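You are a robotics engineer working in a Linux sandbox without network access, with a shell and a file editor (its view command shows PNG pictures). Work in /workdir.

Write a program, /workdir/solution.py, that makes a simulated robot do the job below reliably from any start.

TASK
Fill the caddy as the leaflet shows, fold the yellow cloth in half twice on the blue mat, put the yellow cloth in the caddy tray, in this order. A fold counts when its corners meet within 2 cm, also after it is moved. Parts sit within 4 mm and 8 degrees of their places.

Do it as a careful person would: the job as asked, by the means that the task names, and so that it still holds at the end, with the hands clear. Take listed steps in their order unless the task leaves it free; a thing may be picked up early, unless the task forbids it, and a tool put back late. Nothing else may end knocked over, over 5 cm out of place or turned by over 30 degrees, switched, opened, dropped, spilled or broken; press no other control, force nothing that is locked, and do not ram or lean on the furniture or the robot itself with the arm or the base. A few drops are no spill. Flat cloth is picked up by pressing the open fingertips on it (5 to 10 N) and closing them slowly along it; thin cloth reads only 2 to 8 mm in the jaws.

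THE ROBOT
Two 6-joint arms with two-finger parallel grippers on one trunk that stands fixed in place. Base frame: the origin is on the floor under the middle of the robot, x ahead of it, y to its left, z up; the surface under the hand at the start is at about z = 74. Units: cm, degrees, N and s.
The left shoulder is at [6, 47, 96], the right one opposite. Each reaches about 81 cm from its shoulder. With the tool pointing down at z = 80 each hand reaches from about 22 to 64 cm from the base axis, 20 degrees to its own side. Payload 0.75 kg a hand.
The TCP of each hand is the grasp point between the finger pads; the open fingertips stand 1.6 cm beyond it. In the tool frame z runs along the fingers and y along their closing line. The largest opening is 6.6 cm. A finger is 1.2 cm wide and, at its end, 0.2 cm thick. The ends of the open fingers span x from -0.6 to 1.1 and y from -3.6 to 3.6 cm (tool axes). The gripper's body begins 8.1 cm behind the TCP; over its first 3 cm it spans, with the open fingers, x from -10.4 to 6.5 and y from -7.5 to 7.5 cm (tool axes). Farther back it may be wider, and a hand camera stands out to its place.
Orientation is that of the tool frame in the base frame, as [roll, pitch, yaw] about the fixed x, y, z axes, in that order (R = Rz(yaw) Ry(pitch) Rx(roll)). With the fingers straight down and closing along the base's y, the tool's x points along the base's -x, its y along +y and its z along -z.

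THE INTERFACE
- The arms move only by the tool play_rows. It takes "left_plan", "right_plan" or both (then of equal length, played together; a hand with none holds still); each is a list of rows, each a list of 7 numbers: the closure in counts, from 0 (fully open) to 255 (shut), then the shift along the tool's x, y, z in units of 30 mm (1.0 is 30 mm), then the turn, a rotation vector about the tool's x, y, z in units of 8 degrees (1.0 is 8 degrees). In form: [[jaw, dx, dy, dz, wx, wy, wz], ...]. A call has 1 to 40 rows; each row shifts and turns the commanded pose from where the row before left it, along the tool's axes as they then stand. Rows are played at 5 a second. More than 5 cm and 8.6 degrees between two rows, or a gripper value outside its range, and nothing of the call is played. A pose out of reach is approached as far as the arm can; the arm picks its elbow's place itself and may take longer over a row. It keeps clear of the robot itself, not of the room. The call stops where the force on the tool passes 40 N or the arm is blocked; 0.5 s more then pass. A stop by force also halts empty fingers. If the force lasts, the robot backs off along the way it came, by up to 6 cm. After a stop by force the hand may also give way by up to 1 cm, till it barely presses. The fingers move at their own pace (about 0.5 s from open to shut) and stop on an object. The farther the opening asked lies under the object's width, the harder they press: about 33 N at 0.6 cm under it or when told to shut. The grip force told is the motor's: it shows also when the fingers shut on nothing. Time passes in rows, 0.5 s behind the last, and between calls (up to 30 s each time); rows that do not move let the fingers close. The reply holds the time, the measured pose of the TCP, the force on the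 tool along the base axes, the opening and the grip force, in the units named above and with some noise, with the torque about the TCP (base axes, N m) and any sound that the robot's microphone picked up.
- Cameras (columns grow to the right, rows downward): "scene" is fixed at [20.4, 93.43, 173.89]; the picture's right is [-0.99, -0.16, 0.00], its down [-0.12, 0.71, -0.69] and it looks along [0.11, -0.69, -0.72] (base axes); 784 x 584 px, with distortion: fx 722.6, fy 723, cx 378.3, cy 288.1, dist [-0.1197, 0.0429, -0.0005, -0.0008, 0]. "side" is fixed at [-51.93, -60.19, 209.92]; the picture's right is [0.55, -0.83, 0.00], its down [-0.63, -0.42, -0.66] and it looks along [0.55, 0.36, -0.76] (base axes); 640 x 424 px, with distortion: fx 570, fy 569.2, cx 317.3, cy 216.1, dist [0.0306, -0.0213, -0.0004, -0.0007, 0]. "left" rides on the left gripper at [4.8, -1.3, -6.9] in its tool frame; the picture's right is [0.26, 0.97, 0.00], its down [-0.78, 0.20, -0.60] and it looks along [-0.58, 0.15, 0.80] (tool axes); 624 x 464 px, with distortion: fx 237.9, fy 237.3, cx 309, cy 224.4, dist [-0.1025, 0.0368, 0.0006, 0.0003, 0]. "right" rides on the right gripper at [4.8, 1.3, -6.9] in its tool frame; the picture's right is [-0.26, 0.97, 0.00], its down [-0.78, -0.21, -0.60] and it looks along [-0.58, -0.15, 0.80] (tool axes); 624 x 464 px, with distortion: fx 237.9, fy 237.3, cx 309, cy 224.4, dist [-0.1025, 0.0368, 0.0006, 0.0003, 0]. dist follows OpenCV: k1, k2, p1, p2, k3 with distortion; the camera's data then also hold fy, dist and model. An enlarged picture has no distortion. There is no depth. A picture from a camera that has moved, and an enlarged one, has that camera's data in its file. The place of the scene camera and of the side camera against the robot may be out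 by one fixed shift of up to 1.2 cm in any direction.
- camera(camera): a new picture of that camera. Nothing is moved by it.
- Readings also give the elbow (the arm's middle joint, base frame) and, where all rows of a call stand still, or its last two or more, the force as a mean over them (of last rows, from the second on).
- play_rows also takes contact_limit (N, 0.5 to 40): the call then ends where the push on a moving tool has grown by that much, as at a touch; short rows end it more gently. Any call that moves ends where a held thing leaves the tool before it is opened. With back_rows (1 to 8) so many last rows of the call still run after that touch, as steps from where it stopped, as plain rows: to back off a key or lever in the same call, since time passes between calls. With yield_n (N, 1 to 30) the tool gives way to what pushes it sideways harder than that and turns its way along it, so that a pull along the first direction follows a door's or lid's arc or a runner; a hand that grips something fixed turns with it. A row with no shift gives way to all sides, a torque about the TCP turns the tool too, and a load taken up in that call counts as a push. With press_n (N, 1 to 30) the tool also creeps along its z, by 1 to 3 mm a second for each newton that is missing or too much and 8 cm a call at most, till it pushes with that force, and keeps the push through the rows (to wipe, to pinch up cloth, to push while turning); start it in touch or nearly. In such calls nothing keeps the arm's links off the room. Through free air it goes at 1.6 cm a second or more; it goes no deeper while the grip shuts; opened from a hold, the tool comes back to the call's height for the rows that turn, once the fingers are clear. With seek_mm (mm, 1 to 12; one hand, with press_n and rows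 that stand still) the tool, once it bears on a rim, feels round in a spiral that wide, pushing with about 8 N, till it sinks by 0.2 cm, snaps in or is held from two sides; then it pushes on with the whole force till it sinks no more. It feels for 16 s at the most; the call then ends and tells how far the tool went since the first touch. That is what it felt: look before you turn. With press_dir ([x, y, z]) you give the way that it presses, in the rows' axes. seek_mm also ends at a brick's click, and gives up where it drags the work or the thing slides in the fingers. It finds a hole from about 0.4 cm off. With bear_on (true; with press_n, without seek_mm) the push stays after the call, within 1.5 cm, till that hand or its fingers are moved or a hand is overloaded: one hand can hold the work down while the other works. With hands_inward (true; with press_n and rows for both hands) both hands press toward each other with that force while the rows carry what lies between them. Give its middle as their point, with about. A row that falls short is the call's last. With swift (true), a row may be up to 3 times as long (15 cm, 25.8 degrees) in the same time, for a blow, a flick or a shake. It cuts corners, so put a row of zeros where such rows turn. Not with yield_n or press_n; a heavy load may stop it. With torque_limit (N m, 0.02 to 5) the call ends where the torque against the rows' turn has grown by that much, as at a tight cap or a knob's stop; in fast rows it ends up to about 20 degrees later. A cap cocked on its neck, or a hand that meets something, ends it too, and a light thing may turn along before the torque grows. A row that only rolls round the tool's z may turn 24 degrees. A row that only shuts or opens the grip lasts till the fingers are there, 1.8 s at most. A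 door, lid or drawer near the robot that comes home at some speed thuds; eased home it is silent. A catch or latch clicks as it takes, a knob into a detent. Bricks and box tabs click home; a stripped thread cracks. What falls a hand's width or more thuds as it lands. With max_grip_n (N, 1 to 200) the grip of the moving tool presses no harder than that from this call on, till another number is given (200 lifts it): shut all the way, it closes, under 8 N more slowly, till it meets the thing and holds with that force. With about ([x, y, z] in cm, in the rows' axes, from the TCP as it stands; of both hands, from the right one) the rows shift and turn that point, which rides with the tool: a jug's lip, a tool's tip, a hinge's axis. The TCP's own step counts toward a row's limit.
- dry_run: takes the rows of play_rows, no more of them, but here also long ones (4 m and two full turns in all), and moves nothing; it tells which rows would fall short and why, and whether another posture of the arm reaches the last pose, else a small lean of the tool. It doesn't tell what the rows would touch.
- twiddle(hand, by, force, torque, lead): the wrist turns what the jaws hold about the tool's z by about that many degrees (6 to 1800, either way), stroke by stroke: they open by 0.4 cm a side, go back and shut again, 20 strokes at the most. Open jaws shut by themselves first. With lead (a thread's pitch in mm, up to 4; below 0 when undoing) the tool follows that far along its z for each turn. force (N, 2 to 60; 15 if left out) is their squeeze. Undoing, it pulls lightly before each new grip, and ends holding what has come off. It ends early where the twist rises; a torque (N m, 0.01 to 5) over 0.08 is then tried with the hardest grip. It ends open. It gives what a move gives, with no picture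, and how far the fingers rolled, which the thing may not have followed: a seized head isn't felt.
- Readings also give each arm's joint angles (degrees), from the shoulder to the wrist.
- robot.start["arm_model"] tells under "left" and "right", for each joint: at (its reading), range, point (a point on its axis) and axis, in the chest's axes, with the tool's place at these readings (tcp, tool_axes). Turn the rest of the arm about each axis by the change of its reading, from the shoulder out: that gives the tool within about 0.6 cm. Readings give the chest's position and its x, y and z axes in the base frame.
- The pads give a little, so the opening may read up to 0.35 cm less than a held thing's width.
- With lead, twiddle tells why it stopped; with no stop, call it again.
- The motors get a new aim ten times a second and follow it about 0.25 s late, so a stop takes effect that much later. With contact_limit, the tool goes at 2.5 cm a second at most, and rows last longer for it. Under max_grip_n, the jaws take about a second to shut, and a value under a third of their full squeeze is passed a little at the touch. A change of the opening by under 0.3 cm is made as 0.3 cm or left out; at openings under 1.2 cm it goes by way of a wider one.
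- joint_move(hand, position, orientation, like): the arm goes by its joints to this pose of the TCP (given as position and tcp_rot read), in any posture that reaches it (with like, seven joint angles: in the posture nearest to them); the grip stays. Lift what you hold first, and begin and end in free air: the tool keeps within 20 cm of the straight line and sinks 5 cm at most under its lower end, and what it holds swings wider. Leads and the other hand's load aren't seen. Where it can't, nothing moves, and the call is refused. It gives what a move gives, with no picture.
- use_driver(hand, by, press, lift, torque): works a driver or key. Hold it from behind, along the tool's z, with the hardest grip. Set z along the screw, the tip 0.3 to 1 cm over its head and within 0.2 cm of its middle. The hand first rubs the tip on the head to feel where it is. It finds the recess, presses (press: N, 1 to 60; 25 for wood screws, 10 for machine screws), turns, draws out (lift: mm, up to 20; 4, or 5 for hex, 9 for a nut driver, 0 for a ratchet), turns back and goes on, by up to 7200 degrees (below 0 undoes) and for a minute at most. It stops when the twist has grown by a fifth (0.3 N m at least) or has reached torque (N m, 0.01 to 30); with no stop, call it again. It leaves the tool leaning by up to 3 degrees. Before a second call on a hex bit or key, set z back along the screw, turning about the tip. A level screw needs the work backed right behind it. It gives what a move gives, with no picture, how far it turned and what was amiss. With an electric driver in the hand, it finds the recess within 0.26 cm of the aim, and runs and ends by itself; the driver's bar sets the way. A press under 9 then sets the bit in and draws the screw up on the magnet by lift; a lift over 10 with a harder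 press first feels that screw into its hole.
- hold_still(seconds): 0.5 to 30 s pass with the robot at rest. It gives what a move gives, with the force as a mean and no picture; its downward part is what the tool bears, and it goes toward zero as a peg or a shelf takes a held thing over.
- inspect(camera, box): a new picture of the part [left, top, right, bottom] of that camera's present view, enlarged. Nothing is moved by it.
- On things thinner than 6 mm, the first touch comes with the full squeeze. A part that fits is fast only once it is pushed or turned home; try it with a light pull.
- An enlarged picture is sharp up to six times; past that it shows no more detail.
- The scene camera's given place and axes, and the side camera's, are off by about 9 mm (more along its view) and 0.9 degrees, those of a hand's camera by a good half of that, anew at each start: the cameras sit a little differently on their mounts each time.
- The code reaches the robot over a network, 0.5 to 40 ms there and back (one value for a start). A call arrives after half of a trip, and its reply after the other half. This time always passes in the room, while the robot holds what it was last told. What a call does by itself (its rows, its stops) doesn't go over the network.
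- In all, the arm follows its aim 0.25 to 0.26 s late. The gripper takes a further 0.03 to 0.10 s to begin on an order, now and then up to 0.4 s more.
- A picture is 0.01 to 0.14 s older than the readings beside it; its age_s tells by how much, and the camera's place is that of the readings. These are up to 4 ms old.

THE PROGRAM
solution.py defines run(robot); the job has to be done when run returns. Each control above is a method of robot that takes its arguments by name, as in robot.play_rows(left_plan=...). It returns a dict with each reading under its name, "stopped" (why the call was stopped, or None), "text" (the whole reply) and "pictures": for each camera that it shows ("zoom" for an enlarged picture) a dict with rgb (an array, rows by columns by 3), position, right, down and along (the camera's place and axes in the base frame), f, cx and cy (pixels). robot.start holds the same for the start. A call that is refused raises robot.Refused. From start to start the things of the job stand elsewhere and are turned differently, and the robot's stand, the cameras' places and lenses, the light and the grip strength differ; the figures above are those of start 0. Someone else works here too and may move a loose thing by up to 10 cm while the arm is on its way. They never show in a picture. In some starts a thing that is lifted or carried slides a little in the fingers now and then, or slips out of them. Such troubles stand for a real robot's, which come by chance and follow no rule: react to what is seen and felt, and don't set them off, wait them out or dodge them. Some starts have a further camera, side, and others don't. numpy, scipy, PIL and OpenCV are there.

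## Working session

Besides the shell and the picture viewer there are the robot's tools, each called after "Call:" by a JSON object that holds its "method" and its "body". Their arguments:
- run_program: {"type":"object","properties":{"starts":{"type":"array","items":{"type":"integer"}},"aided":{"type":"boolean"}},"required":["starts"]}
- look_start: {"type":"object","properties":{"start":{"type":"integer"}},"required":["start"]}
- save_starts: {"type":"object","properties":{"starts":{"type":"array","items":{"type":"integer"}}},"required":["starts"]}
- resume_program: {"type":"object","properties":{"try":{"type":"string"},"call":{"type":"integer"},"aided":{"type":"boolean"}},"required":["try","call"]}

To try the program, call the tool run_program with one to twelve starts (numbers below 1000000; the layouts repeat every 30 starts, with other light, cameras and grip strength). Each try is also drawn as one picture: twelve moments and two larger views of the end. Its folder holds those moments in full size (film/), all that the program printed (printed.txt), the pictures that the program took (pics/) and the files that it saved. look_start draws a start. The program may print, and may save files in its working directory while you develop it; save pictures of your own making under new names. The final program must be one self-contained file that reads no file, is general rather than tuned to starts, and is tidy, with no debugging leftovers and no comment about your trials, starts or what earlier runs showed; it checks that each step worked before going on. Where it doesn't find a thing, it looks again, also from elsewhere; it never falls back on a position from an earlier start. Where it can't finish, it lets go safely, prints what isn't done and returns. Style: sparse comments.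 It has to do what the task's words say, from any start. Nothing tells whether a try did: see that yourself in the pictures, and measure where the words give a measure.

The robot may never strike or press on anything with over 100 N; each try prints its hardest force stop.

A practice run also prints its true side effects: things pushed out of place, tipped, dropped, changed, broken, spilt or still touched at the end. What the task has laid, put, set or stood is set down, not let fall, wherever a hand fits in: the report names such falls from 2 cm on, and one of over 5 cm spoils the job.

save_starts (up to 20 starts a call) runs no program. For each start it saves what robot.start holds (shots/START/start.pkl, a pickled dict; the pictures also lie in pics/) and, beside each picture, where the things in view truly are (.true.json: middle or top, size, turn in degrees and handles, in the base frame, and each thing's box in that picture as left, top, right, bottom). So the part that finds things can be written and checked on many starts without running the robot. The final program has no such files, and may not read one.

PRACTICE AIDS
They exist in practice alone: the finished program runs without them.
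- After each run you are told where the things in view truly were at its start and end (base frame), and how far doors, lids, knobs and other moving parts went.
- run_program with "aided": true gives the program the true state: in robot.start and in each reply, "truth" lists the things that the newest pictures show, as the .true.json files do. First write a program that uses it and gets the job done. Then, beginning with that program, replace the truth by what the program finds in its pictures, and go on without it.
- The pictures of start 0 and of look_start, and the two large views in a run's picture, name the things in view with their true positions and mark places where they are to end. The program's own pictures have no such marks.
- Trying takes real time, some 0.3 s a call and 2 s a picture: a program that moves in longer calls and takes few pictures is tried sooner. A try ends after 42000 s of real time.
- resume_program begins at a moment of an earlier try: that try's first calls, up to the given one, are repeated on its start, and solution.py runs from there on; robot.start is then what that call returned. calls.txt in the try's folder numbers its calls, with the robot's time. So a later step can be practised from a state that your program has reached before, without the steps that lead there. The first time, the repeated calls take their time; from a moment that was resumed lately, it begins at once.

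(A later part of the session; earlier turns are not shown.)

```bash
cd /workdir && wc -l src/*.py dev/*.py | tail -40 && cat src/p1_core.py
```

```text
     5 dev/st.py
     5 dev/st37.py
     5 dev/st55.py
     7 dev/state.py
    41 dev/sx.py
     8 dev/t1.py
    15 dev/t10.py
    11 dev/t11.py
     7 dev/t12.py
    12 dev/t13.py
    19 dev/t14.py
     7 dev/t2.py
    15 dev/t3.py
    17 dev/t4.py
    13 dev/t5.py
    13 dev/t6.py
     8 dev/t7.py
     9 dev/t8.py
    16 dev/t9.py
    12 dev/te.py
    16 dev/tg.py
    15 dev/tp.py
    15 dev/tr.py
   100 dev/trk.py
    10 dev/truth.py
    15 dev/tt.py
     4 dev/tv.py
    11 dev/vw.py
    13 dev/x1.py
    20 dev/x2.py
    10 dev/x3.py
     9 dev/x4.py
     6 dev/x5.py
    22 dev/x6.py
    19 dev/x7.py
    15 dev/y1.py
     4 dev/y2.py
    12 dev/zm.py
     9 dev/zs.py
  3746 total
"""Fill the caddy, fold the yellow cloth twice on the mat and lay it in the caddy's tray.

Lengths are in cm and angles in degrees. A tool pose is [x, y, z, lean_x, lean_y, spin]:
the fingers point down, are spun about the vertical and then lean toward (lean_x, lean_y).
"""
from collections import namedtuple
from contextlib import suppress
from itertools import product

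import cv2
import numpy as np
from scipy import ndimage
from scipy.spatial import KDTree
from scipy.spatial.transform import Rotation

TABLE = 74.0
MAT_TOP = TABLE + 0.15
MAT_SIZE = np.array([40.0, 37.0])
MAT_COLOUR = np.float32([74, 104, 135])
CADDY_SIZE = np.array([24.0, 26.8])
WALL_TOP = TABLE + 2.2
RIM = TABLE + 3.0
FLOOR = TABLE + 0.4
TRAY_SIZE = np.array([23.0, 19.8])
WELL_ROW, TRAY_ROW = 10.4, -3.0
STAND_FRONT, STAND_TOP = 17.5, 83.0

# In the leaflet's order. Each is a round body with a cap; well is its place along the caddy's row.
Item = namedtuple("Item", "name colour label width shoulder cap cap_width height well")
ITEMS = (
    Item("air duster", "red", "red", 4.4, 9.6, "red", 1.4, 11.8, -8.6),
    Item("putty pot", "green", "green", 3.8, 5.6, "green", 3.8, 5.6, -3.2),
    Item("screen spray", "teal", "teal", 3.2, 7.8, "white", 1.7, 10.6, 1.6),
    Item("swab tube", "white", "dark", 2.7, 8.1, "white", 2.7, 8.1, 5.9),
    Item("keyboard brush", "orange", "orange", 2.2, 5.4, "dark", 1.8, 7.7, 9.7),
)


class Trouble(Exception):
    """A step did not work."""


# ---------------------------------------------------------------- geometry

def first(pair):
    return pair[0]


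def norm(v):
    return np.linalg.norm(v, axis=-1)


def unit(v):
    return np.asarray(v) / np.maximum(norm(v), 1e-9)[..., None]


def heading(angle):
    return np.stack([np.cos(np.radians(angle)), np.sin(np.radians(angle))], -1)


def bearing(v):
    return np.degrees(np.arctan2(v[..., 1], v[..., 0]))


def left_of(v):
    return np.stack([-v[..., 1], v[..., 0]], -1)


def wrap(angle, period=360):
    return (angle + period / 2) % period - period / 2


def at_height(xy, z):
    xy = np.asarray(xy, float)[..., :2]
    return np.concatenate([xy, np.broadcast_to(np.asarray(z)[..., None], xy[..., :1].shape)], -1)


def placed(place, points):
    """Points of a thing that stands at place = [x, y, yaw], in the base frame."""
    points = np.array(points, float)
    ex = heading(place[2])
    points[..., :2] = place[:2] + points[..., :1] * ex + points[..., 1:2] * left_of(ex)
    return points


def rot(vector):
    return Rotation.from_rotvec(np.radians(vector)).as_matrix()


def frame(position, axes):
    out = np.zeros(np.shape(axes)[:-2] + (4, 4))
    out[..., :3, :3], out[..., :3, 3], out[..., 3, 3] = axes, position, 1
    return out


def pose(xy, z, spin, lean=(0, 0)):
    return np.array([xy[0], xy[1], z, lean[0], lean[1], spin], float)


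def shifted(tool, xy=(0, 0), z=0):
    return tool + [xy[0], xy[1], z, 0, 0, 0]


def raised(tool, z):
    return shifted(tool, z=max(z - tool[2], 0))


def pose_frame(tool):
    return frame(tool[:3], rot([tool[4], -tool[3], 0]) @ rot([0, 0, tool[5]]) @ np.diag([-1, 1, -1]))


def frame_pose(matrix):
    along = matrix[:3, 2]
    lean = unit(along[:2]) * np.degrees(np.arctan2(norm(along[:2]), -along[2]))
    spin = bearing(-rot([-lean[1], lean[0], 0]) @ matrix[:3, 0])
    return np.r_[matrix[:3, 3], lean, spin]


def robust_fit(misfit, start, mean, spread, noise, rounds=6):
    """Gauss-Newton with a Gaussian prior and Cauchy weights. Gives the fit and its covariance."""
    x = np.array(start, float)
    prior = 1 / np.asarray(spread, float) ** 2
    for _ in range(rounds):
        r = misfit(x)
        slope = np.stack([(misfit(x + 1e-3 * e) - r) / 1e-3 for e in np.eye(len(x))], 1)
        step = np.zeros(len(x))
        for _ in range(4):
            left = r + slope @ step
            scale = 2 * max(noise, np.median(np.abs(left)))
            weight = 1 / (1 + (left / scale) ** 2) / noise ** 2
            normal = slope.T @ (weight[:, None] * slope) + np.diag(prior)
            step = -np.linalg.solve(normal, slope.T @ (weight * r) + prior * (x - mean))
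        x += step
        if np.abs(slope @ step).max() < 0.1 * noise:
            break
    return x, np.linalg.inv(normal)


# ---------------------------------------------------------------- arms

class Arm:
    """One arm. Its poses are true ones: the readings corrected by the fitted errors."""

    UPPER, CRANK, FORE, HAND = 30.585, 11.227, 30.0, 19.98
    OPEN = 6.6
    FRICTION = np.array([0.15, 1.0, 0.4, 0.2, 0.25, 0.15])
    LIMITS = np.array([[-172, -100, 4, -172, -102, -172], [172, 69.8, 175, 172, 124, 172]])
    # joint zeros, shift and tilt of the base, shift and turn of the camera
    ERROR_SPREAD = np.array([1, 1, 1, 3, 3, 3, .5, .5, .15, .3, .3, .6, .6, .6, .4, .4, .4])

    def __init__(self, robot, name):
        self.robot, self.name = robot, name
        self.side = 1 if name == "left" else -1
        self.shoulder = np.array([6.0, 47.0 * self.side, 96.0])
        self.error = np.zeros(len(self.ERROR_SPREAD))
        self.balance = np.ones(3, np.float32)
        self.lead = np.zeros(6)
        self.note(robot.start)
        self.opening = self.OPEN if self.grip < 5 else 0.0

    def note(self, reply):
        def read(key):
            return np.array(reply[f"{self.name}_{key}"], float)
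        self.joints = np.delete(read("joint angles"), 2)
        self.joints[[0, 3, 5]] *= -self.side
        self.reading = frame(read("position"),
                             Rotation.from_euler("xyz", read("tcp_rot"), degrees=True).as_matrix())
        self.gap, self.grip, self.force = read("finger_gap"), read("grasp_force"), read("force")

    def chain(self, joints):
        waist, upper, elbow, twist, pitch, roll = np.moveaxis(np.radians(joints), -1, 0)
        bent, fore = upper + np.radians(self.CRANK), upper + elbow
        out = self.UPPER * np.sin(bent) + self.FORE * np.sin(fore)
        up = self.UPPER * np.cos(bent) + self.FORE * np.cos(fore)
        axes = (Rotation.from_euler("ZY", np.stack([waist, fore], -1))
                * Rotation.from_euler("ZYZ", np.stack([twist, pitch, roll], -1))).as_matrix()
        wrist = self.shoulder + np.stack([out * np.cos(waist), out * np.sin(waist), up], -1)
        return frame(wrist + self.HAND * axes[..., 2], axes)

    def base(self, error):
        tilt = rot([error[9], error[10], 0])
        return frame(self.shoulder + error[6:9] - tilt @ self.shoulder, tilt)

    def corrected(self, joints, reading, error):
        return (self.base(error) @ self.chain(joints + error[:6])
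                @ np.linalg.inv(self.chain(joints)) @ reading)

    def camera(self, joints, reading, error):
        return self.corrected(joints, reading, error) @ frame(error[11:14], rot(error[14:]))

    @property
    def tool(self):
        return self.corrected(self.joints, self.reading, self.error)

    @property
    def pose(self):
        return self.unwound(frame_pose(self.tool))

    def outward(self, point):
        return unit(np.asarray(point)[..., :2] - self.shoulder[:2])

    def unwound(self, tool):
        ahead = bearing(self.outward(tool))
        return np.r_[tool[:5], ahead + wrap(tool[5] - ahead)]

    def stretch(self, tool):
        """How far the wrist is from the shoulder in this pose."""
        target = np.linalg.inv(self.base(self.error)) @ pose_frame(tool)
        return norm(target[:3, 3] - self.HAND * target[:3, 2] - self.shoulder)

    def joints_for(self, tool):
        target = np.linalg.inv(self.base(self.error)) @ pose_frame(tool)
        wrist = target[:3, 3] - self.HAND * target[:3, 2] - self.shoulder
        a, b, c = self.UPPER, self.FORE, min(norm(wrist), self.UPPER + self.FORE - 0.02)
        waist = bearing(wrist)
        upper = np.degrees(np.arctan2(norm(wrist[:2]), wrist[2])
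                           - np.arccos((a * a + c * c - b * b) / (2 * a * c))) - self.CRANK
        elbow = np.degrees(np.arccos((c * c - a * a - b * b) / (2 * a * b))) + self.CRANK
        hand = rot([0, -upper - elbow, 0]) @ rot([0, 0, -waist]) @ target[:3, :3]
        twist = bearing(hand[:, 2])
        hand = rot([0, 0, -twist]) @ hand
        pitch, roll = np.degrees(np.arctan2([hand[0, 2], hand[1, 0]], [hand[2, 2], hand[1, 1]]))
        return np.array([waist, upper, elbow, twist, pitch, roll]) - self.error[:6]

    def reaches(self, tool, stretch=59.0):
        joints = self.joints_for(tool)
        return (22 < self.stretch(tool) < stretch and joints[1] < 68.5 and 12 < joints[4] < 120
                and abs(joints[3]) < 140 and abs(joints[5]) < 165)

    def turning(self, start, end, count):
        """Poses on which each joint turns evenly, so that the wrist never passes through straight."""
        joints = np.linspace(self.joints_for(start), self.joints_for(end), count + 1)[1:] + self.error[:6]
        return [raised(frame_pose(matrix), min(start[2], end[2])) for matrix in self.base(self.error) @ self.chain(joints)]

    def leg(self, start, end, count):
        line = list(np.linspace(start, end, count + 1)[1:])
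        return line if min(self.joints_for(tool)[4] for tool in line) > 10 else self.turning(start, end, count)

    def aims(self, path):
        """Joint aims for a path, each running ahead by what the joint's friction holds back."""
        joints = np.unwrap([self.joints_for(tool) for tool in [self.pose, *path]], period=360, axis=0)
        aims = [joints[0] + self.lead]
        for before, after in zip(joints, joints[1:]):
            self.lead = np.clip(self.lead + 3 * (after - before), -self.FRICTION, self.FRICTION)
            aims.append(after + self.lead)
        return np.clip(aims, *self.LIMITS)

    def row(self, step=(0, 0, 0, 0, 0, 0)):
        return [float(np.clip(255 * (1 - self.opening / self.OPEN), 0, 255)), *map(float, step)]

    def play(self, rows, **options):
        reply = self.robot.play_rows(**{f"{self.name}_plan": rows}, **options)
        self.note(reply)
        return reply

    def move(self, *stops, step=4.0, **options):
        poses, path = [self.pose, *map(self.unwound, stops)], []
        for start, end in zip(poses, poses[1:]):
            path += self.leg(start, end, row_count(end - start, step))
        return follow({self: path}, **options)

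    def swing(self, tool, wait=1):
        count = int(np.abs(self.joints_for(tool) - self.joints_for(self.pose)).max() / 8) + 1
        return follow({self: self.turning(self.pose, tool, count)}, wait=wait)

    def untangle(self):
        """Go back to the first posture if the wrist has flipped over."""
        if self.joints[4] < 0 or abs(self.joints[3]) > 150:
            self.play([self.row([*self.tool[2, :3], 0, 0, 0])] * 4)
            home = [list(self.robot.start[f"{self.name}_{key}"]) for key in ("position", "tcp_rot", "joint angles")]
            self.note(self.robot.joint_move(hand=self.name, position=home[0], orientation=home[1], like=home[2]))

    def settle(self, tool, within=0.12, tries=8, point=(0, 0, 0), height=None):
        """Correct until the given point of the tool is where this pose would have it."""
        for _ in range(tries):
            off = ((self.tool - pose_frame(tool)) @ [*point, 1])[:3]
            if norm(off[:2]) < within and abs(off[2]) < (height or 2 * within):
                return True
            self.move(tool, wait=1)
        return False

    def press(self, rows, force, **options):
        down = [float(part) for part in -self.tool[2, :3]]
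        return self.play(rows, press_n=force, press_dir=down, **options)

    def jaws(self, opening, rows=1, wait=2, **options):
        plan = []
        for self.opening in np.linspace(self.opening, opening, rows + 1)[1:]:
            plan.append(self.row())
        return self.play(plan + [self.row()] * wait, **options)


def row_count(ways, step):
    return np.maximum(norm(ways[..., :3]) / step, norm(ways[..., 3:]) / 7).astype(int) + 1


def steps_between(frames):
    local = np.linalg.inv(frames[:-1]) @ frames[1:]
    turns = Rotation.from_matrix(local[:, :3, :3]).as_rotvec(degrees=True)
    return np.c_[local[:, :3, 3] / 3, turns / 8]


def follow(paths, wait=0, **options):
    """Move one or both arms along paths of equal length. Gives why it stopped, or None."""
    aims = {arm: arm.aims(path) for arm, path in paths.items()}
    steps = np.array([steps_between(arm.chain(aim)) for arm, aim in aims.items()])
    turns = np.abs(np.diff(list(aims.values()), axis=1)).max(-1)
    parts = np.max([norm(steps[..., :3]) / 1.6, norm(steps[..., 3:]), turns / 25], (0, 1)).astype(int) + 1
    plans = {}
    for arm, aim in aims.items():
        fine = [aim[:1]] + [np.linspace(a, b, n + 1)[1:] for a, b, n in zip(aim, aim[1:], parts)]
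        rows = [arm.row(step) for step in steps_between(arm.chain(np.concatenate(fine)))]
        plans[f"{arm.name}_plan"] = rows + [arm.row()] * wait
    for row in range(0, parts.sum() + wait, 40):
        reply = arm.robot.play_rows(**{k: rows[row:row + 40] for k, rows in plans.items()}, **options)
        for arm in paths:
            arm.note(reply)
        if reply["stopped"]:
            return reply["stopped"]
    return None
```

```bash
cd /workdir && cat src/p7_fold.py
```

```text
# ---------------------------------------------------------------- folding

def bending(hang):
    """Distances and elevations from an edge that bend a cloth over it this far below the grip."""
    free = np.hypot(hang + 3, 9), 90 + bearing(np.array([hang + 3, 9]))
    return [free, *[(hang, elevation) for elevation in (90, 65, 40, 20, 40, 65, 90)], free]


class Folding:
    """The bench is where both hands can spread the cloth: x runs away from its near right corner, y to the left."""

    def __init__(self, table):
        self.table, self.left, self.right = table, table.left, table.right
        left, right = self.left, self.right
        self.bench = self.choose_place(
            (CLOTH, CLOTH), [(right, (0, 0), 67), (right, (15, -12), 63), (right, (21, 0), 77),
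                             (left, (25, 16), 70), (left, (9, 15), 58)], [(-11, 0), (-10, CLOTH)])
        self.yaw = self.bench[2]
        self.ahead, self.across = heading(self.yaw), heading(self.yaw + 90)
        self.tried, self.fresh = [], True

    def choose_place(self, size, reaches, overhangs, yaws=(-15, 22)):
        """Where a cloth of this size had best have its near right corner.

        Reaches are points that an arm must get to, each with its greatest distance from the shoulder.
        Overhangs are points that must stay in front of the robot's stand.
        """
        mat, caddy, options = self.table.mat, self.table.caddy, []
        spots = grid(mat[:2] - np.divide(size, 2), 22, 1.0).reshape(-1, 1, 2)
        for yaw in range(*yaws, 3):
            def at(points):
                return spots + placed(np.array([0, 0, yaw]), points)

            rim = at(np.linspace(CORNERS, np.roll(CORNERS, 1, 0), 4, endpoint=False).reshape(-1, 2) * size / CLOTH)
            off_mat = outside(mat, MAT_SIZE, rim)
            beyond = np.hstack([norm(at([point]) - arm.shoulder[:2]) - most for arm, point, most in reaches])
            lacking = np.hstack([beyond, 24 - norm(rim - self.left.shoulder[:2]), STAND_FRONT - at(overhangs)[..., 0],
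                                 2 - outside(caddy, CADDY_SIZE, rim), 4 - outside(caddy, CADDY_SIZE, spots),
                                 -MAT_SIZE[1] / 2 - local(mat, rim)[..., 1]])
            cost = (20 * np.maximum(lacking, 0).sum(-1) + 0.4 * np.maximum(off_mat + 2, 0).sum(-1)
                    + 0.12 * (np.maximum(beyond + 8, 0) ** 2).sum(-1))
            options.append((cost.min(), *spots[cost.argmin(), 0], yaw))
        return np.array(min(options)[1:])

    def at(self, x, y, z=0):
        return placed(self.bench, [x, y, MAT_TOP + z])

    def clear(self, arm, tool, room=2):
        """The pose, raised until the hand is clear of what stands on the table."""
        options = (shifted(tool, z=z) for z in range(16))
        return next((t for t in options if self.table.room(arm, t, hand_points(2.5)) > room), tool)

    def stand_by(self):
        arm, rest = self.right, pose((32, -28), 97, 40)
        if norm(arm.pose[:3] - rest[:3]) > 4:
            arm.move(raised(arm.pose, CLEAR - 4), raised(shifted(arm.pose, -6 * arm.outward(arm.pose)), CLEAR))
            arm.swing(rest)

    def peer(self, arm, point, distance, turn=0):
        """Look at the point from as nearly straight above as the arm can."""
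        ahead = arm.outward(point)
        point = point[:2] - 0.1 * distance * heading(bearing(ahead) + turn)
        stances = [facing(at_height(point, TABLE), distance, bearing(ahead) + turn, tilt * ahead)
                   for tilt in range(-10, 61, 5)]
        stance = next((s for s in stances if arm.reaches(s, 58)), within_reach(arm, stances[4]))
        arm.opening = arm.OPEN
        sweep({arm: [raised(arm.pose, min(stance[2], CLEAR)), self.clear(arm, stance)]}, 4)
        return look(arm)

    def close_up(self, point, way, tilt=35):
        """An enlarged picture of the point, looking this way at a slant."""
        arm, point = self.left, at_height(point, MAT_TOP + 0.5)
        arm.opening = arm.OPEN
        stance = self.clear(arm, within_reach(arm, facing(point, 24, way, tilt * heading(way))))
        sweep({arm: [raised(arm.pose, stance[2]), stance]}, 4)
        return magnify(look(arm), point, 6)

    def find_cloth(self, near, distance=44):
        self.stand_by()
        views, patch = [], None
        for turn, elsewhere in ((0, (14, 14)), (50, (14, -10)), (-50, (14, 38)), (0, None)):
            views.append(self.peer(self.left, near, distance, turn))
            try:
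                patch = Patch(views, near)
            except Trouble:
                near = elsewhere and self.at(*elsewhere)
                continue
            if patch.bare.mean() > 0.97:
                break
            near = (patch.middle + patch.rim[~patch.bare].mean(0)) / 2
        if patch is None:
            raise Trouble("the cloth was not found")
        return patch

    def pinches(self, arm, point, ridges, count=1):
        """The best poses with both fingertips on the point, closing about square to a ridge, with their cost."""
        options = [((turn / 10) ** 2 + (tilt / 40) ** 2 + (heading(ridge) @ arm.outward(point) < -0.3), ridge + turn, tilt)
                   for ridge in ridges for turn in range(-40, 41, 8) for tilt in range(-44, 49, 4)]
        for room in (1, -0.3):
            found = []
            for cost, yaw, tilt in sorted(options):
                tool = tilted(at_height(point, MAT_TOP), yaw, tilt)
                if (len(found) < count and arm.stretch(tool) < 60 and arm.reaches(tool, 57.5 + abs(tilt) / 18)
                        and min(self.table.room(arm, shifted(tool, z=z), hand_points(5)) for z in (0, 6)) > room):
                    found.append((cost, tool))
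            if found:
                return found
        raise Trouble(f"the {arm.name} hand does not reach the cloth")

    def pinch_pair(self, aims):
        """For each arm's point and ridge, a pose that leaves room for the other hand."""
        right, left = self.right, self.left
        first, second = (self.pinches(arm, *aims[arm], 60) for arm in (right, left))
        trees = [KDTree(hand_cloud(right, tool)) for _, tool in first]
        clouds = [np.concatenate([hand_cloud(left, shifted(tool, z=z)) for z in (0, 4, 8)]) for _, tool in second]
        for _, i, j in sorted((a[0] + b[0], i, j) for i, a in enumerate(first) for j, b in enumerate(second)):
            if trees[i].query(clouds[j], distance_upper_bound=2.5)[0].min() > 2.5:
                return {right: first[i][1], left: second[j][1]}
        raise Trouble("there is no room for both hands")

    def reaching(self, arm, point, spin, tilt):
        """The pose with the fingertips on the point and about this tilt, or None."""
        tools = (tilted(at_height(point, MAT_TOP), spin, t) for t in sorted(range(5, 49, 2), key=lambda t: abs(t - tilt)))
        return next((t for t in tools if arm.reaches(t, 59.5) and self.table.room(arm, t, hand_points(4.5)) > 0.3), None)

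    def approach(self, tools):
        """Bring the hands over these poses, the left one first."""
        left, right = self.left, self.right
        if left in tools:
            sweep({left: [raised(left.pose, TABLE + 8), shifted(tools[left], z=7)]}, 4, wait=0)
        else:
            park(left)
        if right in tools:
            right.swing(shifted(tools[right], -8 * right.outward(tools[right]), 13))
            sweep({right: [shifted(tools[right], z=7)]}, wait=0)

    def carry(self, span, *stops, step=4.5, leans=(15, 15), over=None):
        """Move both hands, this far apart, through stops (x, z) over the bench or another place."""
        left, right = self.left, self.right
        over = np.r_[self.at(0, min((CLOTH - span) / 2, 3))[:2], self.yaw] if over is None else over
        paths = {right: [], left: []}
        for (x, z), place in zip(stops, np.broadcast_to(over, (len(stops), 3))):
            across = heading(place[2] + 90)
            tool = self.clear(right, dangling(right, placed(place, [x, 0, MAT_TOP + z]), place[2] + 90, leans[0] * across), 1)
            paths[right].append(tool)
            paths[left].append(dangling(left, backed(shifted(tool, span * across), -TIP)[:3], place[2] - 90, -leans[1] * across))
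        sweep(paths, step)

    def over_stand(self, span, *stops, **options):
        """Carry through stops (distance, elevation) from the front edge of the robot's own stand."""
        stops = [(0, STAND_TOP - MAT_TOP) + distance * heading(180 - elevation) for distance, elevation in stops]
        self.carry(span, *stops, over=np.array([STAND_FRONT, -span / 2, 0]), **options)

    def straighten(self, span, hang, **options):
        """A hanging edge keeps the curl of lying and would tuck under. Bending it over an edge takes that out."""
        self.over_stand(span, *bending(hang), **options)

    def put_down(self):
        """Lay whatever the hands hold on the mat and draw them back."""
        holders = [arm for arm in (self.right, self.left) if arm.opening == 0]
        if self.right not in holders:
            self.stand_by()
        elif self.left not in holders:
            park(self.left)
        span = min(norm(fingertips(self.left) - fingertips(self.right)) - 1, 24) if len(holders) == 2 else 12
        if holders:
            high = max(fingertips(arm)[2] for arm in holders) - MAT_TOP
            stops = (18, max(high, 16)), (28, max(high - 8, 16)), (24, min(high, 25)), (12, 11), (1, 3)
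            try:
                sweep({arm: [self.clear(arm, dangling(arm, self.at(x, 3 + span * (arm is self.left), z),
                                                      self.yaw - 60 * arm.side)) for x, z in stops]
                       for arm in holders}, 4.5)
            finally:
                release(*holders)
            self.stand_by()

    def take_rim(self, patch):
        """The left hand pinches the cloth where it sticks out farthest."""
        left, rim = self.left, patch.rim[::3]
        cost = (sum(norm(rim - spot) < 4 for spot in self.tried[-2:]) + ~patch.bare[::3] - norm(rim - patch.middle) / 50
                + 3 * (outside(self.table.caddy, CADDY_SIZE, rim) < 6) + 3 * (norm(rim - left.shoulder[:2]) > 66)
                + 3 * (rim[:, 0] < STAND_FRONT + 10) + 2 * (outside(self.table.mat, MAT_SIZE, rim) > 3))
        spot = rim[cost.argmin()]
        self.tried.append(spot)
        inward = patch.inward(spot)
        tool = self.pinches(left, spot + 3.5 * inward, bearing(inward) + np.arange(0, 360, 90))[0][1]
        sweep({left: [shifted(tool, z=12)]}, 4, wait=0)
        pinch({left: tool}, (3.5, 4.5, 6))

    def find_tip(self, holder, taker, near, way, back, heights):
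        views = []
        for turn, z in zip((18, -18, 0), heights):
            around = way - turn * taker.side
            aim = around + 8 * taker.side
            tool = pose(near[:2] - back * heading(around), z + 0.17 * back, aim, 80 * heading(aim))
            taker.swing(self.clear(taker, tool))
            views.append(look(taker))
        return lowest_corner(views, fingertips(holder))

    def take_tip(self, holder, taker):
        """One hand lets the cloth hang and the other takes its lowest corner. Gives the length between them."""
        def aloft(arm, y):
            point = np.array([38.0, y * arm.side, 126.0])
            return dangling(arm, point, bearing(arm.outward(point)))

        if taker.opening == 0:
            sweep({holder: [aloft(holder, 7)], taker: [aloft(taker, 7)]}, 4, wait=0)
            taker.jaws(taker.OPEN)
            sweep({taker: [aloft(taker, 24)]}, 4, wait=0)
        else:
            sweep({holder: [dangling(holder, fingertips(holder) + [0, 0, 28], holder.pose[5]), aloft(holder, 7)]},
                  4, wait=0)
        top = backed(aloft(holder, 7), -TIP)[:3]
        way = bearing(taker.outward(top)) - 42 * taker.side
        taker.opening = taker.OPEN
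        tip = self.find_tip(holder, taker, top, way, 21, (95, 92, 89))
        mark('length', None, length=norm(tip - top))  # dev
        turn = wrap(way + 180 - bearing(tip - top))
        turn -= np.clip(turn, -40, 40)
        goal = top + [0, 0, 95 - tip[2]]
        if goal[2] < 110:
            raise Trouble("the cloth hangs in a bundle")
        sweep({holder: [dangling(holder, goal, holder.pose[5] + turn)]}, wait=2)
        grasp = self.find_tip(holder, taker, goal + rot([0, 0, turn]) @ (tip - top), way, 13, (94.5, 93, 91))
        mark('tip', None, tip=grasp)  # dev
        if not 88 < grasp[2] < goal[2] - 13 or not taker.reaches(level(grasp, way), 60):
            raise Trouble("the hanging corner is out of reach")
        sweep({taker: [level(grasp, way, 7), level(grasp, way, -0.5)]}, 2)
        taker.settle(level(grasp, way, -0.5), 0.4, 2, height=0.3)
        taker.jaws(0, rows=4)
        mark('caught', taker, gap=10 * taker.gap)  # dev
        return norm(fingertips(holder) - grasp)

    def take_diagonal(self):
        """Pass the cloth from hand to hand until they hold opposite corners."""
        holder, taker = self.left, self.right
        for count in range(5):
            length = self.take_tip(holder, taker)
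            if count and length > 1.12 * CLOTH:
                return length
            holder, taker = taker, holder
        raise Trouble("the cloth does not hang open")

    def lay_triangle(self, span):
        """Draw the two free corners open over an edge, and lay them down one on the other."""
        self.over_stand(span - 6, (30, 120))
        self.over_stand(span, (19, 115), (17, 60), (28, 12))
        mark('combed')  # dev
        self.over_stand(span, (33, 60), (31, 100))
        self.carry(span, (27, 26), (20, 20), (4, 5), (1, 3), over=np.r_[self.at(0, 2)[:2], self.yaw])
        release(self.left)

    def open_triangle(self):
        """The left hand takes only the upper of the two corners and turns it up like a page."""
        left, anchor = self.left, fingertips(self.right)
        patch = Patch([self.peer(left, self.at(15, 19), 36)], self.at(14, 14))
        apex = patch.rim[patch.rim @ self.ahead > (patch.rim @ self.ahead).max() - 4]
        spot = apex.mean(0) - P['apex'] * self.ahead
        mark('trail', left, spot=spot, wide=np.ptp(apex @ self.across), far=norm(spot - anchor[:2]))  # dev
        if np.ptp(apex @ self.across) > 16 or norm(spot - anchor[:2]) < CLOTH - 11:
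            raise Trouble("no corner trails behind")
        tool = self.pinches(left, spot, [self.yaw + P['ridge']])[0][1]
        sweep({left: [shifted(tool, z=12)]}, 4, wait=0)
        pinch({left: tool}, (2.8, 3.1, 3.4, 3.8, 4.2))
        edge = fingertips(left) - anchor
        sweep({left: [dangling(left, anchor + rot(at_height(-angle * self.across, 0)) @ edge, tool[5])
                      for angle in (30, 60, 90)]})
        mark('paged', left)  # dev

    def spread(self, hang):
        """Hang the cloth from both hands and draw it away over the mat, so that its free corners lie near."""
        span = min(norm(fingertips(self.left) - fingertips(self.right)), CLOTH - 5)
< truncated lines 275-281 >
... 7), (hang, 2))
        release(self.left, self.right, way=3 * self.ahead)

    def turn_over(self, outline):
        """Pinch up the near edge and spread the cloth anew. What was tucked under then lies on top."""
        spots = {}
        for arm, corner, tip in zip((self.right, self.left), outline.corners[[0, 3]], outline.tips[[0, 3]]):
            corner = tip + min(norm(corner - tip), 1.5) * unit(corner - tip)
            spots[arm] = placed(np.r_[corner, outline.yaw], [P['hem'], -P['side'] * arm.side])
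        tools = self.pinch_pair({arm: (spot, [outline.yaw - 90 * arm.side]) for arm, spot in spots.items()})
        self.approach(tools)
        pinch(tools, (P['open'], 5))
        self.spread(CLOTH - P['hem'] - 1.8)

    def smooth(self, corner, tip, diagonal):
        """One fingertip holds the cloth while the other strokes it out, from its tip to the corner's place."""
        way, options = unit(unit(corner - tip) + diagonal), []
        spot = corner - max(2.2 * norm(corner - tip) + 1.4, 6.3) * way
        for arm in (self.left, self.right):
            with suppress(Trouble):
                cost, tool = self.pinches(arm, spot + 3.3 * way, bearing(way) + np.array([90, -90]))[0]
                options.append((cost + 3 * (arm is self.right), arm, tool))
        if options:
            _, arm, tool = min(options, key=first)
            side = np.sign(pose_frame(tool)[:2, 1] @ way)
            way = side * unit(pose_frame(tool)[:2, 1])
            tools = {arm: shifted(tool, -2.6 * way)}
            self.approach(tools)
            touch(tools, 1.3, 4)
            press({arm: rocking(arm, slope(arm) - 3 * side) + stroke(arm, 2.6 * way, arm.OPEN, 6)
                   + rocking(arm, 4.5 * side)}, 4)
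            arm.move(shifted(arm.pose, z=4))

    def smooth_corners(self, patch):
        """Stroke out the corners for as long as that helps. Gives the cloth, its place and how far it is from flat."""
        before = np.full(4, 5.5)
        while True:
            place = patch.square(patch.outline(self.yaw))
            corners = placed(place, CORNERS)
            tips = patch.nearest(corners)
            lacks = norm(corners - tips)
            off = np.abs(outside(np.r_[corners.mean(0), place[2]], CLOTH, patch.rim))
            mark('seen', None, lacks=lacks, off=np.percentile(off, (30, 98)), place=place, area=patch.area / 8.7)  # dev
            worst = np.argmax(lacks * (lacks < before - 0.3))
            if not P['lack'] < lacks[worst] < before[worst] - 0.3 or np.percentile(off, 30) > 0.5:
                return patch, place, max(*lacks, np.percentile(off, 98))
            before[worst] = lacks[worst]
            self.smooth(corners[worst], tips[worst], unit(corners[worst] - corners.mean(0)))
            patch = self.find_cloth(placed(place, [12, 14]))

    def pass_crease(self, place, outline):
        """The left hand pinches the middle line's right end and passes it on. Gives the cloth's new place."""
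        left, right = self.left, self.right
        way, across = place[2] + 90, heading(place[2] + 90)
        spot = placed(place, [CREASE, 5.5])
        options = ((shift, tilted(at_height(spot - (2.6 + shift) * across, MAT_TOP + 3.7), way, tilt))
                   for shift in range(12) for tilt in range(40, 61, 5))
        shift, grip = next(((s, t) for s, t in options if right.reaches(t, 59)), (None, None))
        tools = {left: self.reaching(left, spot, way - 180, 6)}
        if grip is None or tools[left] is None:
            raise Trouble("the hands do not reach the cloth")
        self.approach(tools)
        pinch(tools, [4.5])
        offer = tilted(at_height(spot - shift * across, MAT_TOP + 5), way - 180, 35)
        sweep({left: [shifted(tools[left], z=5), offer]}, 1.5)
        grip[:3] += left.pose[:3] - offer[:3]
        right.opening = 5
        right.swing(shifted(grip, -9 * across, 10))
        sweep({right: [shifted(grip, -3 * across, 4), grip]}, 1.5)
        right.settle(grip, 0.25, 3, height=0.3)
        right.jaws(0, rows=4)
        mark('passed', right, gap=[10 * right.gap, 10 * left.gap], shift=shift, tilt=norm(grip[3:5]))  # dev
        check_hold(right)
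        left.jaws(2.5)
        sweep({left: [backed(left.pose, 8)], right: [self.clear(right, shifted(grip, z=-2), 0.8)]}, 2)
        near = placed(place, [CREASE - 2, CLOTH - 8 - shift])
        patch = Patch([self.peer(left, near, 34)], near)
        moved = np.mean([patch.farthest(heading(way + turn)) for turn in (-45, 45)] - outline.tips[2:], 0)
        mark('edge', None, moved=moved)  # dev
        return place + [*moved, 0]

    def first_fold(self, patch):
        """Lift the cloth by both ends of its middle line, so that its halves hang together, and lay them down.

        The strip is then turned to point ahead, and the right hand keeps its hold. Gives the strip's place.
        """
        arms = right, left = self.right, self.left
        outline = patch.outline(self.yaw)
        place = patch.square(outline)
        tools = {right: self.reaching(right, placed(place, [P['crease'], 2.7]), place[2] + 90, 45)}
        if tools[right] is None:
            tools, place = {}, self.pass_crease(place, outline)
        tools[left] = self.reaching(left, placed(place, [P['crease'], CLOTH - 3]), place[2] - 90, 9)
        if tools[left] is None:
            raise Trouble("the left hand does not reach the cloth")
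        self.approach(tools)
        pinch(tools, [4.5])
        sweep({arm: [shifted(arm.pose, z=MAT_TOP + 15 - fingertips(arm)[2])] for arm in arms}, 2)
        span, leans, size = CLOTH - 5.9, [norm(arm.pose[3:5]) for arm in arms], (CLOTH / 2, CLOTH)
        mark('hung1', None, span=norm(fingertips(left) - fingertips(right)), leans=leans)  # dev
        self.straighten(span, 7.5, leans=leans)
        laid = self.choose_place(size, [(right, (12.5, 3), 76), (left, (-12.5, -12.5), 56)], [(-12, 0), (-12, CLOTH)], (-45, 1))
        strip = self.choose_place(size, [(right, (13, 13), 73), (right, (8, 3), 77), (left, (12.5, 26.5), 70),
                                         (left, (0, 27), 59)], [(0, -10), (13, -10)], (-102, -59))
        start, end = (np.r_[placed(place, [12.5, 3]), place[2]] for place in (laid, strip))
        self.carry(span, (-23, 16), (-20, 13), (-14, 10), (-7, 4.5), (-3, 2), (0, 1.5), step=3, leans=leans, over=start)
        self.carry(span - 0.3, *[(0, 1.5)] * 6, step=3, leans=leans,
                   over=start + (end - start) * np.linspace(0, 1, 7)[1:, None] ** [2, 2, 1])
        check_hold(left, right)
        release(left, way=2 * heading(strip[2]))
        near = placed(strip, [5, 13])
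        patch = Patch([self.peer(left, near, 34)], near)
        corners = [patch.corner(heading(strip[2] + turn)) for turn in (-135, 135, 45)]
        tip, far_tip, end = (corner.point for corner in corners)
        self.goal = strip  # dev
        strip = np.r_[tip, bearing(far_tip - tip) - 90]
        sizes = local(strip, fingertips(right))[0] + 2, local(strip, end)[0], norm(far_tip - tip) / 2
        mark('strip', None, sizes=sizes, blunt=[c.blunt for c in corners], tip=tip, far=far_tip, off=strip - self.goal)  # dev
        if np.abs(np.subtract(sizes[1:], CLOTH / 2)).max() > P['even']:
            raise Trouble("the first fold is not even")
        return strip

    def take_end(self, strip):
        """The right hand raises the strip's near end, and the left one takes both layers. Gives the width between them."""
        left, right, way = self.left, self.right, strip[2] + 90
        width = local(strip, fingertips(right))[0] + 1.2
        stops = [rolled(placed(strip, [x, 3, MAT_TOP + z]), way, 20, P['rtilt']) for x, z in width * heading(np.array([25, P['slope']]))]
        sweep({right: [self.clear(right, reachable(right, tool), 0.8) for tool in stops]}, 2)
        tip = Patch([self.peer(left, placed(strip, [-3, 0]), 26)], strip[:2]).farthest(heading(way + 120), strip[:2], 6)
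        rise = unit(fingertips(right) - at_height(tip + 2.7 * heading(way), MAT_TOP))
        tool = flat_hold(at_height(tip + P['bite'] * heading(way), MAT_TOP) + 4 * rise, way, 0, 35)
        tool = self.clear(left, tool, 0)
        if not left.reaches(tool, 60):
            raise Trouble("the left hand does not reach the strip's end")
        left.opening = 6
        sweep({left: [shifted(backed(tool, 6), z=6), backed(tool, 5), tool]}, 2)
        left.settle(tool, 0.25, 3, height=0.25)
        mark('before', left, moved=local(strip, tip))  # dev
        left.jaws(0, rows=6)
        mark('shut', left, gap=10 * left.gap)  # dev
        check_hold(left)
        return width - 4

    def carry_end(self, place, width, stops, step):
        """Move the strip's end through stops (x, z, pitch, bank) over the place of its open edge."""
        left, right, way = self.left, self.right, place[2]
        paths = {right: [], left: []}
        for x, z, pitch, bank in stops:
            point = placed(place, [x, -4, MAT_TOP + z])
            paths[left].append(reachable(left, flat_hold(point, way, pitch, bank)))
            point = point + rot([0, 0, way]) @ rot([0, pitch, 0]) @ rot([-bank, 0, 0]) @ [0.7, 0.5 - width, 0]
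            spin = max(way - min(pitch, 105), bearing(right.outward(point)) - 155)
            lean = np.interp(pitch, (0, 90), (P['rtilt'], 0)) * heading(way) + np.interp(pitch, (0, 90), (20, 42)) * heading(way + 90)
            paths[right].append(self.clear(right, dangling(right, point, spin, lean), 0.8))
        sweep(paths, step)
        check_hold(left, right)

    def second_fold(self, strip):
        """Lift the strip's near end until only half of it lies, and turn it over onto the far end."""
        left, right, yaw = self.left, self.right, strip[2] + 90
        width = self.take_end(strip)
        place = np.r_[strip[:2], yaw]
        self.carry_end(place, width, [(1, 8, 20, 15), (-2, 12.5, 50, 0), (-4, 14, 75, 0), (3, 13, 110, 0)], 2.5)
        target = placed(place, [CLOTH / 2, 0])
        corner = Patch([look(left)], target).corner(heading(yaw + 45), target, 8)
        mark('laid', None, corner=corner.point, off=local(np.r_[target, yaw], corner.point), blunt=corner.blunt, turn=wrap(bearing(corner.inward) + 135 - yaw))  # dev
        if corner.blunt > P['blunt']:
            raise Trouble("the strip's free end does not lie flat")
        target = np.r_[corner.point, yaw + 0.7 * np.clip(wrap(bearing(corner.inward) + 135 - yaw), -20, 20)]
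        self.carry_end(target, width, [(-7, 11, 130, 0), (-3.7, 7.5, 150, 0), (-2.3, 4, 170, 0), (-2.3, 1.5, 180, 0)], 2)
        mark('down', left)  # dev
        left.opening = right.opening = 1.5
        sweep({arm: [arm.pose] * 2 for arm in (left, right)})
        sweep({right: [reachable(right, shifted(right.pose, 1.5 * heading(yaw - 45), 1.5)),
                       shifted(right.pose, -3 * right.outward(right.pose), 9)],
               left: [reachable(left, shifted(left.pose, out * heading(yaw + 15), z)) for out, z in ((2.5, 1), (2.5, 9))]}, 1.5)
        self.stand_by()
        near = placed(target, [-7, -7])
        outline = Patch([self.peer(left, near, 26)], near, MAT_TOP + 0.5).outline(target[2])
        mark('square', None, sides=outline.sides, lack=norm(outline.tips - outline.corners), yaw=outline.yaw, target=target)  # dev
        if np.abs(outline.sides - CLOTH / 2).max() > P['square']:
            raise Trouble("the second fold is not even")
        return np.r_[outline.corners.mean(0), outline.yaw]

    def store(self, square):
        """Pinch the folded cloth at its closed corner and draw it low over the wall, so that it trails into the tray."""
        right, caddy = self.right, self.table.caddy
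        tray, spot = placed(caddy, [0, TRAY_ROW]), placed(square, [P['deep'] - CLOTH / 4] * 2)
        tools = {right: self.pinches(right, spot, [square[2] + 45])[0][1]}
        self.approach(tools)
        pinch(tools, (6, 6.6))
        way = tray + 7 * heading(bearing(tray - spot) - 8) - spot
        askew, stops = wrap(bearing(way) - square[2] + 135), []
        for share, z in ((0, 4), (0.12, 6), (0.3, 6), (0.5, 5), (0.7, 3.5), (0.85, 2.3), (1, 1.2)):
            trailing = 2 * np.degrees(np.arctan(np.tan(np.radians(askew / 2)) * np.exp(-share * norm(way) / 12)))
            stops.append(self.clear(right, dangling(right, at_height(spot + share * way, TABLE + z),
                                                    tools[right][5] + askew - trailing, (1 - share) * tools[right][3:5]), 0.5))
        sweep({right: stops}, 1.5)
        check_hold(right)
        release(right)
        patch = Patch([self.peer(right, tray, 26)], tray, FLOOR + 0.7)
        over = outside(np.r_[tray, caddy[2]], TRAY_SIZE, patch.rim).max()
        mark('stored', None, over=over, area=patch.area, blunt=patch.corner(-way).blunt)  # dev
        if over > 0.5 or not 0.2 < patch.area / CLOTH ** 2 < 0.28:
            raise Trouble("the cloth does not lie folded in the tray")
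        self.stand_by()

    def take_back(self):
        """Lift the cloth out of the tray and lay it on the mat."""
        right, tray = self.right, placed(self.table.caddy, [0, TRAY_ROW])
        park(self.left)
        patch = Patch([self.peer(right, tray, 26)], tray, FLOOR + 0.7)
        spot = placed(self.table.caddy, np.clip(local(self.table.caddy, patch.middle) - 4, (-6, -8), (6, 0)))
        tool = shifted(self.pinches(right, spot, [bearing(right.outward(spot))])[0][1], z=0.7)
        sweep({right: [shifted(tool, z=10)]}, 4, wait=0)
        pinch({right: tool}, (3.4, 4.5, 6))
        sweep({right: [dangling(right, at_height(placed(self.table.caddy, [u, -7]), TABLE + z), tool[5])
                       for u, z in ((-7, 12), (-14, 22))]})

    def lay_flat(self):
        """Open the cloth until its near half lies quite flat. Gives the place of its near right corner."""
        patch = self.find_cloth(self.at(13, 14)[:2])
        if patch.area < 0.7 * CLOTH ** 2 or not self.fresh:
            self.take_rim(patch)
            self.lay_triangle(self.take_diagonal() - 1)
            self.open_triangle()
            self.spread(CLOTH - 3.3)
            patch = self.find_cloth(self.at(11, 14)[:2])
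        for count in range(5):
            mark('spread' if count == 0 else 'turned', None, area=patch.area / 8.7)  # dev
            patch, place, amiss = self.smooth_corners(patch)
            mark('smoothed', None, amiss=amiss, place=place)  # dev
            if amiss < P['flat']:
                return place
            outline = patch.outline(self.yaw)
            if patch.area < 0.55 * CLOTH ** 2 or norm(outline.tips[0] - outline.tips[3]) < 18:
                break
            self.fresh = False
            self.turn_over(outline)
            self.fresh = True
            patch = self.find_cloth(self.at(11, 14)[:2])
        raise Trouble("the cloth does not lie flat")

    def fold_and_store(self):
        strip = self.first_fold(self.lay_flat())
        self.store(self.second_fold(strip))
```

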